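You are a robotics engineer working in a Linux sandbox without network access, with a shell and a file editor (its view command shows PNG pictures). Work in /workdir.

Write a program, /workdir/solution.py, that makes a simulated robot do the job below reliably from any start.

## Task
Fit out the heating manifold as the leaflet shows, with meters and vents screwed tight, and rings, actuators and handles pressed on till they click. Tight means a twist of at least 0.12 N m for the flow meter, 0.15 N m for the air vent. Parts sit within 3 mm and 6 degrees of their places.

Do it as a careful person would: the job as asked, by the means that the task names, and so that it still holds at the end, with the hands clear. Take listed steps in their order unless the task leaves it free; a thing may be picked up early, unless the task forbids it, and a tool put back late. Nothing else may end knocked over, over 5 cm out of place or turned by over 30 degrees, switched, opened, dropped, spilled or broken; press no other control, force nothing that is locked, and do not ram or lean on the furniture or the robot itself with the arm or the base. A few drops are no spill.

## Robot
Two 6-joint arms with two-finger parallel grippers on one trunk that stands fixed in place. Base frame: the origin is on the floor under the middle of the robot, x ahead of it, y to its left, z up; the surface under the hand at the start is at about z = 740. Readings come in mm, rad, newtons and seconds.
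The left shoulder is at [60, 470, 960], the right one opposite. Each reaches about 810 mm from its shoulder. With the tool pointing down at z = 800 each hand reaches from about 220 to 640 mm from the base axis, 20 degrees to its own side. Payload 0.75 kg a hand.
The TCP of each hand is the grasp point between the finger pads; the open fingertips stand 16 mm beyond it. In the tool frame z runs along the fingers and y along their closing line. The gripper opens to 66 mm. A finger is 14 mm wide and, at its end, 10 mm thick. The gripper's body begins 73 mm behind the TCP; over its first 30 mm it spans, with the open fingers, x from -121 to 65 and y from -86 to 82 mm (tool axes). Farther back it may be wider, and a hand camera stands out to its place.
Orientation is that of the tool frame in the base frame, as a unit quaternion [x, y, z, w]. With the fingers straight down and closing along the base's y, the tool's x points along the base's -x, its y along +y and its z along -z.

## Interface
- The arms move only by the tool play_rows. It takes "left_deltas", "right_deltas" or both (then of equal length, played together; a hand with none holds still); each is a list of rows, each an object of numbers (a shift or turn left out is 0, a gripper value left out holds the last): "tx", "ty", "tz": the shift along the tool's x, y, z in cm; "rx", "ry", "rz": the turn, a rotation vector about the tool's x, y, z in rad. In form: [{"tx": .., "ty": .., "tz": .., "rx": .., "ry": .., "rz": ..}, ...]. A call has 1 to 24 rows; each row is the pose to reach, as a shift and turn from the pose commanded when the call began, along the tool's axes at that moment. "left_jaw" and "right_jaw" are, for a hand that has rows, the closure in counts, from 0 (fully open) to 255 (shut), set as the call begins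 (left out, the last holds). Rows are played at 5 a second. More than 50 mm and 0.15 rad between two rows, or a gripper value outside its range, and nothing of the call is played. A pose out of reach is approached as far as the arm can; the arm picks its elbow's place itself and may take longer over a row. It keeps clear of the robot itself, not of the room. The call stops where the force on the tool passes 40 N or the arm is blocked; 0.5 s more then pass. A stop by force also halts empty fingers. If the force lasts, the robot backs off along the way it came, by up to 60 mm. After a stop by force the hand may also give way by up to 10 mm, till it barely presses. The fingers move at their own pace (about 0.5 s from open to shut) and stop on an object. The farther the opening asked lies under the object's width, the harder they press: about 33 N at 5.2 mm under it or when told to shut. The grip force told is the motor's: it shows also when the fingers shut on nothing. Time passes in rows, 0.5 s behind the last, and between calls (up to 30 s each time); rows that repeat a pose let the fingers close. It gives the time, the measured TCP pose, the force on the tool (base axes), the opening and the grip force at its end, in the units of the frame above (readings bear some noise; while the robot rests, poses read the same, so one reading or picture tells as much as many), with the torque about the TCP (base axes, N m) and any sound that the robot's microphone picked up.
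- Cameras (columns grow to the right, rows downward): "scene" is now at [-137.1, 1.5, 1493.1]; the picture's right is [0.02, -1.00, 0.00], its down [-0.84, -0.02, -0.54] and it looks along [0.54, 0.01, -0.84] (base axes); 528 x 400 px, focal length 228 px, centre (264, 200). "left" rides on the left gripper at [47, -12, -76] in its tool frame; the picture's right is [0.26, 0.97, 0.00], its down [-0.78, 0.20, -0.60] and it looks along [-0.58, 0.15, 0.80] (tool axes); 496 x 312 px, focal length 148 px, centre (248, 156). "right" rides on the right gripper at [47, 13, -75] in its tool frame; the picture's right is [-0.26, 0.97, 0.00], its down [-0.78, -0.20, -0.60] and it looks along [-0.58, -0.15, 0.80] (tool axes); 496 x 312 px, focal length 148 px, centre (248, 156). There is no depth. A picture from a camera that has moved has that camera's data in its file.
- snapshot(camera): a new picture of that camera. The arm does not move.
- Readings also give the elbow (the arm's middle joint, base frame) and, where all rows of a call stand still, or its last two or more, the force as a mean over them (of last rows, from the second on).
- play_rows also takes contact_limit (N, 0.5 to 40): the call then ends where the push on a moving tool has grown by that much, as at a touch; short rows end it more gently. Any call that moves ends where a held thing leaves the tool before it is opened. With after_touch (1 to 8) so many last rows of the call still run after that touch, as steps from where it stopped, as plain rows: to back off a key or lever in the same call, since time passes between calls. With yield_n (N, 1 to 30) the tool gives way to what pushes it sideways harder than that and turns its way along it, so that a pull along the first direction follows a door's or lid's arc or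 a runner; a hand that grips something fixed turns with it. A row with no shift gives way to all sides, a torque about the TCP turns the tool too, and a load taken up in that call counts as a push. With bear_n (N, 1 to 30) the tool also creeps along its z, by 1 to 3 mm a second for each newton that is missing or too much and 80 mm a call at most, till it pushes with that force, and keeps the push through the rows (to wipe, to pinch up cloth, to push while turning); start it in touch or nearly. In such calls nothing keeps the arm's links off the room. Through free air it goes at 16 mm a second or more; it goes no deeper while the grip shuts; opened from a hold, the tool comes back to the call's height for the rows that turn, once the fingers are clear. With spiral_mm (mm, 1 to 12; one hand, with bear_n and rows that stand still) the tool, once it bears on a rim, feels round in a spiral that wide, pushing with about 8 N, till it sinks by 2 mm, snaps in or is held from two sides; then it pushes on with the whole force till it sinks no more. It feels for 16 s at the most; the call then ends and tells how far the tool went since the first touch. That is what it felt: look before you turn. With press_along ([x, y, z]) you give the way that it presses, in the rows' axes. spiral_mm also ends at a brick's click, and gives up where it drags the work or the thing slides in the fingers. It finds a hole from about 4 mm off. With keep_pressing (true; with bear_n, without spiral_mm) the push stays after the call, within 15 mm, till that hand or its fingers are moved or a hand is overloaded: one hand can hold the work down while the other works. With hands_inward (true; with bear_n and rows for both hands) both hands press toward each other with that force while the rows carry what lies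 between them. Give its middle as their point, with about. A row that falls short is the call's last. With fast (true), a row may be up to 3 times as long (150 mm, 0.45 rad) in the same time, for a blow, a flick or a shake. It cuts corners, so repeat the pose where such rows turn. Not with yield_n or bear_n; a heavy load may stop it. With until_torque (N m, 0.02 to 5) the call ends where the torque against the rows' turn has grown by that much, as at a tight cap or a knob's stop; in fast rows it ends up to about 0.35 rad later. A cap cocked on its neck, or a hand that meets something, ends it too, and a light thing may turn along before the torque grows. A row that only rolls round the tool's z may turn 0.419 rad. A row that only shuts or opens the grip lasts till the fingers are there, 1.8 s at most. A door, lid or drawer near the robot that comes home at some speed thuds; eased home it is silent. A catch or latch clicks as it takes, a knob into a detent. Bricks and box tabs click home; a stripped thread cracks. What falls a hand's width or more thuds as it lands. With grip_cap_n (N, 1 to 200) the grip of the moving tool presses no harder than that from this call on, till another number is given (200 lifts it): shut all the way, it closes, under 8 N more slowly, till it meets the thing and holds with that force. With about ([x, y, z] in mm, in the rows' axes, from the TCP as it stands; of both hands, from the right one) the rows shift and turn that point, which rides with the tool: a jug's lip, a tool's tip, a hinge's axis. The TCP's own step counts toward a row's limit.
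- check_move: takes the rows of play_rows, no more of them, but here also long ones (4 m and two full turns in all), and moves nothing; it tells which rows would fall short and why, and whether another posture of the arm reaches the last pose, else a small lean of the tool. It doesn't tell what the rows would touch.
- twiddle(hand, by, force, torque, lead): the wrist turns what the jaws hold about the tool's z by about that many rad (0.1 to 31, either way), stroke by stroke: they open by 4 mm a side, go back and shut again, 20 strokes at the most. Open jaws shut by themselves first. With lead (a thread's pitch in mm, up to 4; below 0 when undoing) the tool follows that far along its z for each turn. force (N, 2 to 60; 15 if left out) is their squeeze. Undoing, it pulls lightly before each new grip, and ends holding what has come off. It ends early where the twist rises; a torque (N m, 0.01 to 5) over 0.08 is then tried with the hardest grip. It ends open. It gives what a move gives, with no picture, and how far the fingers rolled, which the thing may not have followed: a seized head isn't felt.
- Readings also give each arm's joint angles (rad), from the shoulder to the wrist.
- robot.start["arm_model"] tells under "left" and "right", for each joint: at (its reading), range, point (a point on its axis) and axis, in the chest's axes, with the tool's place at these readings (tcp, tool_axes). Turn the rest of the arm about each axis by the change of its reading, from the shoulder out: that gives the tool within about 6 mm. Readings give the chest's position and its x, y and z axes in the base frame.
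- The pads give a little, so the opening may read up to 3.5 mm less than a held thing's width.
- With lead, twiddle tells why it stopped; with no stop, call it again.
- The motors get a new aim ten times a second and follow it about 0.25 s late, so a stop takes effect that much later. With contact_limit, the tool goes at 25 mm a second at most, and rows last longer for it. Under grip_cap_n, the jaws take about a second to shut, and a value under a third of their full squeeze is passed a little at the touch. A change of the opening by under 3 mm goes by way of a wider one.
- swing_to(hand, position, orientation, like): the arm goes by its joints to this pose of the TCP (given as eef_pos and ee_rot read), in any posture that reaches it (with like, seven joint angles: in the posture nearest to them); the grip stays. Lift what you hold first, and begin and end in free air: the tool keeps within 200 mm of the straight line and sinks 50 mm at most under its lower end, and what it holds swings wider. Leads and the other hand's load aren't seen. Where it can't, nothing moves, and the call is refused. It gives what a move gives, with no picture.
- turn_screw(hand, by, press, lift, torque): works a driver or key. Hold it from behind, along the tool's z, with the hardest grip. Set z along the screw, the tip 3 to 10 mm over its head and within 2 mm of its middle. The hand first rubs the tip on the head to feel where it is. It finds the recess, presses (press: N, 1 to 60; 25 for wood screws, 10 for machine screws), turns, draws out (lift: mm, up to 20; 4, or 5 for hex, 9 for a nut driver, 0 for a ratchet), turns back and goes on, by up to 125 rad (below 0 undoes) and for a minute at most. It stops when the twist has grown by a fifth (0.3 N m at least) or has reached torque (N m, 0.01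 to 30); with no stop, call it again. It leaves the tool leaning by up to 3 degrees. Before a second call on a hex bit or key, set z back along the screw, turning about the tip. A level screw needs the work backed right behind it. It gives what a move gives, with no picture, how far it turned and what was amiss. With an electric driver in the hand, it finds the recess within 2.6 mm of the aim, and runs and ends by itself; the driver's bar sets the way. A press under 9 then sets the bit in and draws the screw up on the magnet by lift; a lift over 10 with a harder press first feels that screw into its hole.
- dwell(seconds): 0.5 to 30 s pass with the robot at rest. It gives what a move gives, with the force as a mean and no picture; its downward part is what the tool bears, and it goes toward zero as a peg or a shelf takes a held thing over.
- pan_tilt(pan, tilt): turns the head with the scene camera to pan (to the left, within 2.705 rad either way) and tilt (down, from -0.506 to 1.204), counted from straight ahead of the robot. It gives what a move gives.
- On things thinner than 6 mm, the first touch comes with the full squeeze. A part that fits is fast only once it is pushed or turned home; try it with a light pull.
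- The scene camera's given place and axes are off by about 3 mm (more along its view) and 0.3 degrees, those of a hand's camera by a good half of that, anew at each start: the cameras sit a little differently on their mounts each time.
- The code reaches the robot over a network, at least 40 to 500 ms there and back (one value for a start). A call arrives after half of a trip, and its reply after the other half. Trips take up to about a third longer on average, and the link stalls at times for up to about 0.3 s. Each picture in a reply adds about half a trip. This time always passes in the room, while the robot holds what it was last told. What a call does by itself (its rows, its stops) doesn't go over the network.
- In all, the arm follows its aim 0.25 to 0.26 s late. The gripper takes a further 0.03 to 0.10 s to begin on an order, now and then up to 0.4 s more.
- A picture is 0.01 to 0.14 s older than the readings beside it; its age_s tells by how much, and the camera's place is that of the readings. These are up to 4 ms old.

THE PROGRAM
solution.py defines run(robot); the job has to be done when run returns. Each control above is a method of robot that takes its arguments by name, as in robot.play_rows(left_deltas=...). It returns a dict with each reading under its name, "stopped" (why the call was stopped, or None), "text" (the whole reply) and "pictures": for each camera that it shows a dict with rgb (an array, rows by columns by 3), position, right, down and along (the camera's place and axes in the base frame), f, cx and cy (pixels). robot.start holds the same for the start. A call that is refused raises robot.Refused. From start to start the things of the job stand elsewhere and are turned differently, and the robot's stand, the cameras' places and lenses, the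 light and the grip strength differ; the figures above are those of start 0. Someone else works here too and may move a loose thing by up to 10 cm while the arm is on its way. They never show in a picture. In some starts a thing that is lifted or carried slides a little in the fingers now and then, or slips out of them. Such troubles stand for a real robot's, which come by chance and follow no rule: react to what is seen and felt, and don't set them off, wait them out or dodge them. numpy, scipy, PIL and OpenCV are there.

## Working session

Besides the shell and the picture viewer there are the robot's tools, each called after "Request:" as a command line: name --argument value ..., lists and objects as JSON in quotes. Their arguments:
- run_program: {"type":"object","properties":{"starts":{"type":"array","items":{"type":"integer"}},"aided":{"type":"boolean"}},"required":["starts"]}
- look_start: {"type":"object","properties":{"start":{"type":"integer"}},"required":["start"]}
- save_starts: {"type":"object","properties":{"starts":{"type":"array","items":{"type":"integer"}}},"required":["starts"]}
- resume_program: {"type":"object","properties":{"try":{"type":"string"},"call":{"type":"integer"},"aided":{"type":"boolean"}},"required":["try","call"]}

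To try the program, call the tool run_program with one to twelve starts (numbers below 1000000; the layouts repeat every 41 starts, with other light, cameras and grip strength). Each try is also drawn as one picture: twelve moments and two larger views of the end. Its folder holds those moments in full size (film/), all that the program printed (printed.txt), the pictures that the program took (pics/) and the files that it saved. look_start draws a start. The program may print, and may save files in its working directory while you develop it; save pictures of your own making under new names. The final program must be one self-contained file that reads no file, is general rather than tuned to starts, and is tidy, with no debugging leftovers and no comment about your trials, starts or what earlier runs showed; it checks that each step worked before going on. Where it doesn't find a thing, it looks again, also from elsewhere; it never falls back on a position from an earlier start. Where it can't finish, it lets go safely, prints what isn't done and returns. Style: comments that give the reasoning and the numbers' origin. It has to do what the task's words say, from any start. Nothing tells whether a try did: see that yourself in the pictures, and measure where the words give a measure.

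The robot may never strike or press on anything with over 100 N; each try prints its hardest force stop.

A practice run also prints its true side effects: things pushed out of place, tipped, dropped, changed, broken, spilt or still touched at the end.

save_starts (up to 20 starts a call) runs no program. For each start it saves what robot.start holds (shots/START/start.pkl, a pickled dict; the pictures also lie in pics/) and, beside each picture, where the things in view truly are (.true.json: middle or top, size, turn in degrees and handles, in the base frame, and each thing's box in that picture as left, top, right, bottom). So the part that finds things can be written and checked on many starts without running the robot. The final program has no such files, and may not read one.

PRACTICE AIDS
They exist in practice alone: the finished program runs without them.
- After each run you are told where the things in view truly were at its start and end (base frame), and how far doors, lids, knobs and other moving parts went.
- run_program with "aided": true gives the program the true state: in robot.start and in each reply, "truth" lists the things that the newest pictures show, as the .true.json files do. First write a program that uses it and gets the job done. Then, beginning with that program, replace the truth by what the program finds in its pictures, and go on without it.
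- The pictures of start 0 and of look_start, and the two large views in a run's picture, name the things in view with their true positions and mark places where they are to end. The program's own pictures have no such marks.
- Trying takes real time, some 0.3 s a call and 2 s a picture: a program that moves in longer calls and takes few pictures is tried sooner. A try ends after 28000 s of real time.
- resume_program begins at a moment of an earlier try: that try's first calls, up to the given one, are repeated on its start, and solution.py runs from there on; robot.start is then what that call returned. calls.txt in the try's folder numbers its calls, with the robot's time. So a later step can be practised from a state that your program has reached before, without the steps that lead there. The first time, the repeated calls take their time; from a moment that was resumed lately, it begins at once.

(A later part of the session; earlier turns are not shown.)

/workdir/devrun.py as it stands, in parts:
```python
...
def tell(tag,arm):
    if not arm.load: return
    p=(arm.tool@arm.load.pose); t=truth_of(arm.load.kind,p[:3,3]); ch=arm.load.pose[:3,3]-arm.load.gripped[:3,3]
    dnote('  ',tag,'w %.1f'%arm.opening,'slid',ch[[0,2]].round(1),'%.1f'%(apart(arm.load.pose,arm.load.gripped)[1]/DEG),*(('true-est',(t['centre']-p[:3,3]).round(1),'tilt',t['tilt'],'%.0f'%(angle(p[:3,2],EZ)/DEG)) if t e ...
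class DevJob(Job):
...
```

```bash
cd /workdir; f(){ sed -E 's/ t[0-9]+ c[0-9]+\]/]/; s/ +/ /g; s/aim marks ([0-9]+) \[[^]]*\]/aim \1/; s/inlet cap on the (red|blue) bar at -187/CAP\1/; s/ p[0-9]+\]/]/; s/true-est/te/' | cut -c1-130; }; for r in 129 133; do echo == $r; sed -n '/inlet cap on the red bar at -187: /,$p' runs/027_start$r/log.txt | f | head -48; done
```

```text
== 129
[1287] CAPred: the left arm goes for the inlet cap at [393. 107. 764.]
[1304] aim 3 w 37.4 slid [0.7 0.4] 0.7 te [-6.4 10.9 -0.6] tilt 89 91
[1306] aim 4 w 37.4 slid [0.6 0.4] 0.9 te [-5.5 10.4 0.4] tilt 89 90
[1310] over left 21.2 F [-3. 3. 1.] w 37.4 slid [0.6 0.4] 0.9 te [-6.3 10.4 0.7] tilt 89 90
[1311] stage 10 left 12.3 F [-3. 3. 0.] w 37.4 slid [0.6 0.4] 0.9 te [-6. 10.4 0.6] tilt 89 90
[1312] stage 0 left 0.8 F [-4. 4. -0.] w 37.4 slid [0.6 0.4] 0.9 te [-5.6 10.8 1.3] tilt 89 90
[1313] push 8 left -0.7 F [-6. 10. 4.] w 37.4 slid [0.6 0.4] 0.9 te [-6.2 10.3 1.1] tilt 90 90
[1313] release w 37.4 slid [0.6 0.4] 0.9 te [-6.2 10.3 1.1] tilt 90 90
[1320] inspect seen 1.00 out 0.8 sd 1.1 off 0.2 tilt 4 [-5.2 9.3 -1. ] 90
[1320] DONE CAPred [-5.2 9.3 -1. ] 90
[1320] CAPblue: the left arm goes for the inlet cap at [440. -10. 750.]
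[1341] aim 2 w 38.0 slid [1.1 0.5] 4.8 te [-6.1 9.1 -0.7] tilt 89 85
[1343] aim 1 w 38.0 slid [1.5 1.2] 14.1 te [-6.6 8.5 0.2] tilt 94 81
[1345] over left 21.7 F [-2. 2. 1.] w 38.0 slid [1.5 1.2] 14.1 te [-6.3 9.3 0.8] tilt 104 90
[1346] stage 10 left 18.8 F [-4. 11. 2.] w 38.0 slid [1.5 1.2] 14.1 te [-6.9 9.4 1.1] tilt 103 89
[1347] spiral left 9.0 F [-1. 2. 0.] w 38.0 slid [1.5 1.2] 14.1 te [-5.8 9. 1.2] tilt 110 89
[1349] the CAPblue stuck 9 mm short
[1349] there is no room for the hand
[1359] release w 38.0 slid [1. 2.8] 9.1 te [-8.2 6.9 3. ] tilt 12 0
[1363] CAPblue: the left arm goes for the inlet cap at [342. 139. 764.]
[1378] aim 2 w 37.3 slid [0.4 0.4] 2.5 te [-5.8 9. -1.3] tilt 90 93
[1380] aim 2 w 37.3 slid [0.5 0.4] 1.9 te [-5.6 8.6 -0.7] tilt 87 89
[1382] over left 20.7 F [-0. -0. 1.] w 37.3 slid [0.5 0.4] 1.9 te [-5.1 8.7 -0.7] tilt 88 90
[1383] stage 10 left 14.8 F [-6. 10. 5.] w 37.3 slid [0.5 0.4] 1.9 te [-5.8 8.7 -0.8] tilt 88 90
[1384] spiral left -0.6 F [-1. 2. 4.] w 37.3 slid [0.5 0.4] 1.9 te [-5.1 9. -0.6] tilt 90 88
[1385] push 8 left -0.7 F [-6. 13. 8.] w 37.3 slid [0.5 0.4] 1.9 te [-5.4 9.2 -0.4] tilt 90 87
[1385] release w 37.3 slid [0.5 0.4] 1.9 te [-5.4 9.2 -0.4] tilt 90 87
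[1392] inspect seen 1.00 out 2.4 sd 1.1 off 0.1 tilt 9 [-5.2 7.8 -1. ] 90
[1394] inspect seen 1.00 out 0.6 sd 1.2 off 0.7 tilt 3 [-5.2 7.8 -1. ] 90
[1394] DONE CAPblue [-5.2 7.8 -1. ] 90
[1396] inspect seen 1.00 out 0.4 sd 1.4 off 0.4 tilt 1 [-4.1 9.8 0. ] 0
[1396] DONE thermometer on the red bar at -100 [-4.1 9.8 0. ] 0
[1398] inspect seen 1.00 out 0.7 sd 1.4 off 0.9 tilt 0 [-4. 8.1 0. ] 0
[1398] DONE thermometer on the blue bar at -100 [-4. 8.1 0. ] 0
[1400] inspect seen 1.00 out 0.4 sd 1.0 off 0.3 tilt 3 [-5.1 9.3 -1. ] 90
[1400] DONE CAPred [-5.1 9.3 -1. ] 90
[1402] inspect seen 1.00 out 2.2 sd 1.1 off 0.3 tilt 10 [-5.3 7.7 -1. ] 90
[1404] inspect seen 1.00 out 0.5 sd 1.2 off 0.3 tilt 4 [-5.4 7.7 -1. ] 90
[1404] DONE CAPblue [-5.4 7.7 -1. ] 90
[1406] END real 2792 s; not done: []
== 133
[1379] CAPred: the left arm goes for the inlet cap at [365. -56. 750.]
[1396] aim 5 w 37.6 slid [-0.6 -0.6] 1.0 te [-1.1 -2.3 -1.5] tilt 90 91
[1398] aim 2 w 37.6 slid [-0.7 -0.7] 0.8 te [-1.9 -2.5 -1.9] tilt 89 90
[1404] over left 20.9 F [ 2. -2. -2.] w 37.6 slid [-0.7 -0.7] 0.8 te [-1. -1.9 -2.1] tilt 89 90
[1405] stage 10 left 16.4 F [-5. 8. 1.] w 37.6 slid [-0.7 -0.7] 0.8 te [-1.3 -2.2 -2.1] tilt 89 90
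[1406] spiral left 15.1 F [ 5. 10. -3.] w 37.5 slid [-0.7 -0.7] 0.8 te [-1.7 -1. -0.7] tilt 91 87
[1408] the CAPred stuck 15 mm short
[1410] aim 5 w 37.5 slid [-0.7 -2. ] 6.0 te [-1.7 -2.1 -2.3] tilt 93 95
[1412] aim 2 w 37.5 slid [-0.7 -1.1] 5.2 te [-1.9 -1.5 -1.8] tilt 88 89
[1416] over left 21.7 F [-5. 3. 1.] w 37.5 slid [-0.7 -1.1] 5.2 te [-1.3 -1.3 -1.2] tilt 89 90
[1417] stage 10 left 12.1 F [-4. 5. 1.] w 37.5 slid [-0.7 -1.1] 5.2 te [-1.4 -1.7 -0.8] tilt 89 90
[1418] stage 0 left 3.7 F [-10. 12. 3.] w 37.2 slid [-0.7 -1.1] 5.2 te [-2. -1.2 -0.2] tilt 100 89
[1419] spiral left -6.7 F [-1. 2. 1.] w 37.8 slid [-0.7 -1.1] 5.2 te [-2.4 -0.7 -0.5] tilt 91 85
[1420] push 8 left -7.0 F [-4. 7. 7.] w 37.8 slid [-0.7 -1.1] 5.2 te [-3. -0.4 0.1] tilt 91 84
[1420] release w 37.8 slid [-0.7 -1.1] 5.2 te [-3. -0.4 0.1] tilt 91 84
[1427] inspect seen 1.00 out 0.3 sd 1.0 off 0.2 tilt 5 [-1. -3.7 -1. ] 90
[1427] DONE CAPred [-1. -3.7 -1. ] 90
[1427] CAPblue: the right arm goes for the inlet cap at [547. -44. 750.]
[1439] CAPblue: the left arm goes for the inlet cap at [432. -45. 750.]
[1457] aim 2 w 37.4 slid [1.4 0.3] 13.2 te [-1.6 -2.2 -0.9] tilt 90 77
[1457] there is no room for the hand
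[1457] there is no room for the hand
[1462] release w 37.3 slid [2.4 1.3] 3.0 te [-0.1 -1.9 -1.8] tilt 0 0
[1466] CAPblue: the left arm goes for the inlet cap at [415. 383. 750.]
[1480] aim 3 w 37.9 slid [ 0.2 -0.2] 1.4 te [-1.6 -1.6 -1.7] tilt 90 92
[1482] aim 1 w 37.9 slid [ 0.1 -0.2] 1.3 te [-1.4 -1.6 -0.8] tilt 89 90
[1487] over left 21.9 F [-1. 0. 1.] w 37.9 slid [ 0.1 -0.2] 1.3 te [-2.2 -1.7 -1. ] tilt 89 90
[1488] stage 10 left 11.0 F [-4. 4. 0.] w 37.9 slid [ 0.1 -0.2] 1.3 te [-1.5 -1.8 -0.8] tilt 89 90
[1489] stage 0 left 0.4 F [-3. 6. 0.] w 37.9 slid [ 0.1 -0.2] 1.3 te [-2.1 -1.3 -1.6] tilt 88 90
[1490] push 8 left -1.2 F [-4. 11. 6.] w 37.8 slid [ 0.1 -0.2] 1.3 te [-1.2 -1.6 -0.4] tilt 90 89
[1490] release w 37.8 slid [ 0.1 -0.2] 1.3 te [-1.2 -1.6 -0.4] tilt 90 89
[1497] inspect seen 1.00 out 1.7 sd 1.0 off 0.1 tilt 12 [-1.7 -2.8 0. ] 90
[1499] inspect seen 1.00 out 2.8 sd 1.2 off 5.5 tilt 11 [-2.2 -3. 0. ] 90
[1502] inspect seen 1.00 out 0.4 sd 0.9 off 0.1 tilt 3 [-1.6 -3.1 0. ] 90
[1502] DONE CAPblue [-1.6 -3.1 0. ] 90
[1504] inspect seen 1.00 out 0.2 sd 1.6 off 0.0 tilt 1 [-2.2 -2.7 0. ] 0
[1504] DONE thermometer on the red bar at -100 [-2.2 -2.7 0. ] 0
[1506] inspect seen 1.00 out 1.5 sd 1.4 off 0.0 tilt 0 [-2.4 -2.4 0. ] 0
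[1508] inspect seen 1.00 out 0.7 sd 1.7 off 0.5 tilt 3 [-2.9 -2.6 0. ] 0
[1508] DONE thermometer on the blue bar at -100 [-2.9 -2.6 0. ] 0
[1510] inspect seen 1.00 out 0.8 sd 1.0 off 0.2 tilt 8 [-1.7 -3.1 -1. ] 90
[1510] DONE CAPred [-1.7 -3.1 -1. ] 90
[1512] inspect seen 1.00 out 0.9 sd 1.0 off 2.1 tilt 8 [-2. -2.8 0. ] 90
[1512] DONE CAPblue [-2. -2.8 0. ] 90
[1513] END real 3106 s; not done: []
```

```bash
cd /workdir; f(){ sed -E 's/ t[0-9]+ c[0-9]+\]/]/; s/ +/ /g; s/aim marks ([0-9]+) \[[^]]*\]/aim \1/; s/inlet cap on the (red|blue) bar at -187/CAP\1/; s/true-est/te/' | cut -c1-130; }; sed -n '/inlet cap on the red bar at -187: /,$p' runs/027_start131/log.txt | f | head -62
```

```text
[1277 p173] CAPred: the left arm goes for the inlet cap at [492. -9. 763.]
[1296 p176] the place for the inlet cap is taken
[1301 p177] release w 37.8 slid [ 0.2 -0.8] 0.7 te [ 2.6 -0.1 -0.1] tilt 1 1
[1305 p178] CAPred: the left arm goes for the inlet cap at [430. 331. 755.]
[1308 p179] there is no room for the hand
[1310 p180] CAPred: the left arm goes for the inlet cap at [429. 331. 750.]
[1329 p183] release w 37.9 slid [0.3 0.7] 0.8 te [ 2.5 -0.6 0.9] tilt 89 90
[1331 p183] CAPred: the right arm goes for the inlet cap at [428. 34. 773.]
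[1348 p185] the inlet cap slipped out
[1351 p186] CAPred: the left arm goes for the inlet cap at [ 364. -100. 750.]
[1373 p188] the inlet cap slipped out
[1376 p189] CAPred: the left arm goes for the inlet cap at [ 364. -102. 750.]
[1394 p192] there is no room for the hand
[1401 p193] release w 37.3 slid [ 0.5 -1.3] 3.6 te [ 2.1 -0.1 -0.8] tilt 1 0
[1405 p194] CAPred: the left arm goes for the inlet cap at [427. 329. 750.]
[1423 p197] there is no room for the hand
[1432 p198] release w 37.6 slid [ 1.8 -0.2] 7.6 te [ 3.1 -0.6 -1. ] tilt 0 0
[1436 p199] CAPred: the left arm goes for the inlet cap at [392. 330. 750.]
[1450 p202] release w 38.4 slid [-0. 0.4] 1.4 te [ 2.3 -0.6 1.7] tilt 88 90
[1452 p202] CAPred: the right arm goes for the inlet cap at [428. 34. 773.]
[1457 p203] the inlet cap isn't where it was
[1459 p204] CAPred: the right arm goes for the inlet cap at [436. 24. 773.]
[1475 p207] aim 3 w 37.4 slid [ 1. -0.] 5.1 te [ 2.3 0.9 -1. ] tilt 91 94
[1477 p208] aim 2 w 37.4 slid [ 0.8 -0.5] 3.7 te [ 2.3 1. -0.5] tilt 86 89
[1483 p208] over left 19.6 F [ 3. 4. -2.] w 37.4 slid [ 0.8 -0.5] 3.7 te [ 1.9 0.3 -0.9] tilt 88 90
[1484 p208] stage 10 left 17.1 F [ 6. 6. -2.] w 37.4 slid [ 0.8 -0.5] 3.7 te [ 2.5 0.8 -0.2] tilt 87 90
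[1485 p208] spiral left 0.4 F [ 0. -1. 0.] w 37.4 slid [ 0.8 -0.5] 3.7 te [ 1.4 0.5 -0.3] tilt 90 88
[1486 p208] push 8 left 0.4 F [10. 9. -0.] w 37.4 slid [ 0.8 -0.5] 3.7 te [ 1.6 0.6 -0.2] tilt 90 87
[1486 p208] release w 37.4 slid [ 0.8 -0.5] 3.7 te [ 1.6 0.6 -0.2] tilt 90 87
[1491 p209] inspect seen 1.00 out 2.2 sd 0.9 off 0.2 tilt 7 [ 2.4 1.2 -1. ] 90
[1493 p210] inspect seen 1.00 out 3.4 sd 1.2 off 0.8 tilt 2 [ 2.6 1.3 -1. ] 90
[1496 p211] inspect seen 1.00 out -0.1 sd 0.9 off 0.0 tilt 5 [ 2.7 1.3 -1. ] 90
[1496 p211] DONE CAPred [ 2.7 1.3 -1. ] 90
[1498 p212] no inlet cap could be got at
[1500 p213] CAPblue: the right arm goes for the inlet cap at [477. -26. 759.]
[1505 p215] the inlet cap lies otherwise than it seemed
[1508 p216] CAPblue: the right arm goes for the inlet cap at [474. -24. 764.]
[1525 p219] aim 4 w 37.4 slid [0.4 0.2] 1.7 te [ 1.9 0.8 -0.9] tilt 90 92
[1527 p220] aim 3 w 37.4 slid [0.6 0.2] 2.8 te [ 1.9 0.8 -0.9] tilt 92 91
[1533 p220] over left 19.6 F [ 2. 3. -2.] w 37.4 slid [0.6 0.2] 2.8 te [ 1.8 0.6 -0.8] tilt 92 90
[1534 p220] stage 10 left 16.6 F [ 4. 8. -2.] w 37.4 slid [0.6 0.2] 2.8 te [ 2.2 0.6 -1. ] tilt 93 90
[1535 p220] spiral left 15.3 F [-0. 8. -3.] w 37.4 slid [0.6 0.2] 2.8 te [1.7 0.8 0.5] tilt 90 88
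[1537 p220] the CAPblue stuck 15 mm short
[1539 p221] aim 4 w 37.4 slid [ 0.5 -0.7] 6.3 te [ 1.8 0.8 -1. ] tilt 87 93
[1541 p222] aim 2 w 37.4 slid [ 1.2 -0.9] 8.7 te [ 2.4 1. -0.9] tilt 90 92
[1546 p222] over left 21.8 F [-0. 0. 1.] w 37.4 slid [ 1.2 -0.9] 8.7 te [ 2.3 1.5 -0.8] tilt 93 90
[1547 p222] stage 10 left 16.4 F [ 4. 8. -2.] w 37.4 slid [ 1.2 -0.9] 8.7 te [ 1.7 0.9 -0.8] tilt 93 90
[1548 p222] spiral left 14.4 F [ 2. 13. 2.] w 37.4 slid [ 1.2 -0.9] 8.7 te [1.3 0.9 0. ] tilt 90 88
[1550 p222] the CAPblue stuck 14 mm short
[1553 p223] the place for the inlet cap is taken
[1556 p224] the place for the inlet cap is taken
[1558 p225] the place for the inlet cap is taken
[1561 p226] the place for the inlet cap is taken
[1564 p227] the place for the inlet cap is taken
[1567 p228] the place for the inlet cap is taken
[1570 p229] the place for the inlet cap is taken
[1576 p230] release w 36.9 slid [1.2 1.1] 20.2 te [3.3 2.2 0.5] tilt 118 73
[1580 p231] CAPblue: the right arm goes for the inlet cap at [433. -29. 813.]
[1582 p232] the inlet cap isn't where it was
[1588 p235] no inlet cap could be got at
[1590 p236] CAPblue: the left arm goes for the inlet cap at [325. -19. 750.]
[1595 p237] the inlet cap isn't where it was
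```

```bash
cd /workdir; f(){ sed -E 's/ t[0-9]+ c[0-9]+\]/]/; s/ +/ /g; s/aim marks ([0-9]+) \[[^]]*\]/aim \1/; s/ on the (red|blue) bar at//; s/true-est/te/' | cut -c1-130; }; sed -n '/^\[7[01][0-9] /,/920 p155/p' runs/027_start132/log.txt | f | head -42; sed -n '1331,1349p;1366,1374p' runs/027_start131/calls.log | awk '{$3="";print}' | sed -E 's/\[[^]]*\] \[[^]]*\] *(stopped.*)?$/\1/' | cut -c1-170; cat /tmp/b1.log /tmp/b2.log | wc -l
```

```text
[714 p108] release w 38.2 slid [3.1 9.3] 27.5 te [-1.6 -0.5 5.2] tilt 138 0
[716 p108] actuator 0: the right arm goes for the actuator at [388. 74. 780.]
[721 p109] the actuator isn't where it was
[723 p110] actuator 0: the right arm goes for the actuator at [367. 50. 775.]
[738 p113] aim 8 w 38.3 slid [0. 0.] 0.0 te [4.1 1. 4.1] tilt 161 0
[740 p114] aim 7 w 38.3 slid [0. 0.] 0.0 te [4.2 1.5 4. ] tilt 161 0
[746 p114] over left 30.7 F [ 2. 1. -1.] w 38.3 slid [0. 0.] 0.0 te [4.3 1.4 3.3] tilt 161 0
[747 p114] stage 20 left 22.2 F [1. 1. 4.] w 38.3 slid [0. 0.] 0.0 te [4.1 0.7 3.8] tilt 161 0
[748 p114] stage 3 left 21.1 F [-3. -0. 21.] w 38.3 slid [0. 0.] 0.0 te [3.9 1. 3.9] tilt 162 1
[749 p114] spiral left 20.1 F [-0. 1. 6.] w 38.3 slid [0. 0.] 0.0 te [4.4 0.9 4.9] tilt 170 1
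[751 p114] the actuator 0 stuck 20 mm short
[753 p115] aim 7 w 38.3 slid [ 6.7 13.7] 24.1 te [-2.4 12.5 10.9] tilt 169 24
[755 p116] aim 7 w 38.3 slid [ 9.1 11.8] 22.3 te [-6.5 12.7 2.4] tilt 166 2
[756 p116] over left 30.7 F [-1. -1. 1.] w 38.3 slid [ 9.1 11.8] 22.3 te [-6.1 12.8 3.3] tilt 169 0
[757 p116] stage 20 left 20.8 F [-1. -0. 1.] w 38.3 slid [ 9.1 11.8] 22.3 te [-5.6 12.7 3.2] tilt 169 0
[758 p116] stage 3 left 14.8 F [-7. -1. 14.] w 38.3 slid [ 9.1 11.8] 22.3 te [-7. 13.4 3.2] tilt 161 2
[759 p116] spiral left 13.7 F [-3. 6. 7.] w 38.3 slid [ 9.1 11.8] 22.3 te [-6.9 12.2 3.3] tilt 161 1
[761 p116] the actuator 0 stuck 14 mm short
[768 p117] release w 38.3 slid [3.7 6.6] 19.5 te [-0.8 -4.9 3.9] tilt 101 62
[772 p118] actuator 0: the right arm goes for the actuator at [283. 55. 770.]
[774 p119] the actuator isn't where it was
[776 p120] actuator 0: the left arm goes for the air vent at [555. 50. 789.]
[795 p123] release w 29.8 slid [-0.8 0.2] 0.5 te [-1.4 5.5 1.1] tilt 1 1
[797 p123] actuator 0: the left arm goes for the actuator at [561. -7. 767.]
[818 p126] release w 38.5 slid [0.3 0.3] 0.7 te [1.6 3.8 0.4] tilt 0 0
[820 p126] actuator 0: the right arm goes for the actuator at [388. 74. 780.]
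[840 p129] aim 5 w 38.6 slid [ 0. -0.1] 1.0 te [4.9 4.1 0.1] tilt 1 1
[842 p130] aim 4 w 38.6 slid [-0.2 0.3] 1.0 te [3.9 3.4 1.5] tilt 1 0
[846 p130] over left 31.7 F [ 0. -0. -1.] w 38.6 slid [-0.2 0.3] 1.0 te [4.6 3.7 1.3] tilt 1 0
[847 p130] stage 20 left 18.6 F [-0. 0. 0.] w 38.6 slid [-0.2 0.3] 1.0 te [4.2 4. 1.4] tilt 1 0
[848 p130] stage 3 left 2.2 F [ 1. 0. -0.] w 38.6 slid [-0.2 0.3] 1.0 te [4.4 3.1 0.8] tilt 1 0
[849 p130] stage 0 left 0.3 F [-0. -0. 3.] w 38.6 slid [-0.2 0.3] 1.0 te [4.2 3.8 0.7] tilt 1 0
[850 p130] push 14 left -1.1 F [-6. -5. 16.] w 38.6 slid [-0.2 0.3] 1.0 te [4.2 3.2 1.1] tilt 0 1
[850 p130] release w 38.6 slid [-0.2 0.3] 1.0 te [4.2 3.2 1.1] tilt 0 1
[853 p130] DONE actuator 0 [4.7 3.6 0. ] 0
[920 p155] no actuator could be got at
1331 2381.2  {'left_deltas': 7, 'left_jaw': 39} 55.9 26.8 [424.9, 26.4, 856.4] [328.9, -493.7, 1058.9] 
1332 2388.4  {'left_deltas': 23, 'left_jaw': 39} 55.9 26.8 [366.3, 483.7, 1052.1] [328.9, -493.7, 1058.9] 
1333 2389.9  {'left_deltas': 4, 'left_jaw': 39} 55.9 26.8 [336.7, 499.0, 1058.4] [328.9, -493.7, 1058.9] 
1334 2395.2  {'right_deltas': 23, 'right_jaw': 0} 55.9 66.1 [336.3, 499.1, 1058.1] [481.1, -239.2, 980.2] 
1335 2399.5  {'right_deltas': 18, 'right_jaw': 0} 55.9 66.1 [335.9, 499.1, 1057.9] [404.6, 17.7, 864.1] 
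1336 None  {'camera': 'right'}
1337 2402.0  {'right_deltas': 7, 'right_jaw': 0} 55.9 66.1 [335.9, 498.8, 1057.9] [425.8, 30.3, 820.8] 
1338 None  {'camera': 'right'}
1339 2403.6  {'right_deltas': 3, 'right_jaw': 54} 55.9 51.7 [335.8, 498.8, 1057.8] [426.8, 29.8, 822.8] 
1340 2404.8  {'right_deltas': 3, 'right_jaw': 54} 55.9 51.7 [335.7, 498.8, 1057.7] [427.5, 28.1, 820.1] 
1341 2406.9  {'right_deltas': 7, 'right_jaw': 54} 55.9 51.7 [335.6, 498.8, 1057.7] [427.0, 27.5, 786.4] 
1342 2408.2  {'right_deltas': 3, 'right_jaw': 54} 55.9 51.7 [335.5, 498.8, 1057.6] [429.4, 30.5, 790.1] 
1343 2409.5  {'right_deltas': 3, 'right_jaw': 54} 55.9 51.7 [335.4, 498.8, 1057.6] [429.7, 29.0, 789.4] 
1344 2410.8  {'right_deltas': 3, 'right_jaw': 54} 55.9 51.7 [335.4, 498.8, 1057.6] [428.3, 27.6, 786.3] 
1345 2412.3  {'right_deltas': 1, 'right_jaw': 255} 55.9 37.7 [335.0, 499.1, 1057.3] [427.1, 26.6, 785.5] 
1346 2414.0  {'right_deltas': 5, 'right_jaw': 255} 55.9 37.7 [335.0, 499.1, 1057.3] [427.0, 27.9, 808.9] 
1347 2415.9  {'right_deltas': 6, 'right_jaw': 255} 55.9 37.7 [334.9, 499.1, 1057.3] [425.8, 29.4, 879.2] 
1348 2420.5  {'right_deltas': 23, 'right_jaw': 255} 55.9 0.2 [334.9, 499.1, 1057.3] [515.6, -74.6, 881.6] [0.3, 0.8, -0.2] [2.7, 3.5, -0.4] heard: thud stopped in row 20 
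1349 2421.9  {'right_deltas': 1, 'right_jaw': 223} 55.9 8.0 [334.9, 499.1, 1057.3] [514.1, -73.7, 884.0] 
1366 2453.2  {'left_deltas': 3, 'left_jaw': 54} 51.6 66.0 [375.4, -91.7, 761.3] [328.7, -492.6, 1058.7] 
1367 2454.4  {'left_deltas': 3, 'left_jaw': 54} 51.6 66.0 [374.9, -91.0, 759.1] [328.7, -492.7, 1058.7] 
1368 2455.7  {'left_deltas': 3, 'left_jaw': 54} 51.6 66.0 [372.8, -91.1, 761.8] [328.6, -492.7, 1058.7] 
1369 2457.0  {'left_deltas': 3, 'left_jaw': 54} 51.6 66.0 [371.2, -92.1, 761.9] [328.6, -492.7, 1058.7] 
1370 2458.4  {'left_deltas': 1, 'left_jaw': 255} 37.6 66.0 [371.1, -92.2, 762.1] [328.6, -492.8, 1058.7] 
1371 2460.1  {'left_deltas': 5, 'left_jaw': 255} 37.6 66.0 [371.0, -91.2, 779.3] [328.6, -492.8, 1058.7] 
1372 2462.2  {'left_deltas': 7, 'left_jaw': 255} 37.6 66.0 [373.5, -92.6, 870.9] [328.5, -492.9, 1058.7] 
1373 2464.6  {'left_deltas': 23, 'left_jaw': 255} 0.0 66.0 [365.4, -75.5, 913.2] [328.5, -492.9, 1058.7] [-3.4, 4.6, 0.1] [1.0, -0.1, -1.2] heard: thud stopped in row 9 (
1374 2465.7  {'left_deltas': 1, 'left_jaw': 224} 7.9 66.0 [366.6, -75.7, 913.6] [328.4, -492.9, 1058.7] 
8
```

```bash
cat /tmp/b1.log /tmp/b2.log | wc -l; tail -n 2 /tmp/b1.log /tmp/b2.log; ps aux | grep -c "build.py"; cd /workdir; wc -l src/*.py; free -m; df -h /workdir | tail -1
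```

```text
9
==> /tmp/b1.log <==
025_start120 (170, 180, 339) 31
025_start124 (220, 390, 705) 69

==> /tmp/b2.log <==
100 (120, 848, 428) 94
101 (120, 803, 483) 94
3
   109 src/a_base.py
   299 src/b_arm.py
   107 src/c_calib.py
   127 src/d_kit.py
   150 src/e_net.py
   328 src/f_scene.py
   366 src/g_plan.py
   444 src/h_work.py
   174 src/i_job.py
  2104 total
               total        used        free      shared  buff/cache   available
Mem:            3987         876        2363          13         991        3111
Swap:              0           0           0
/dev/vda        252G  6.8G   75G   9% /
```

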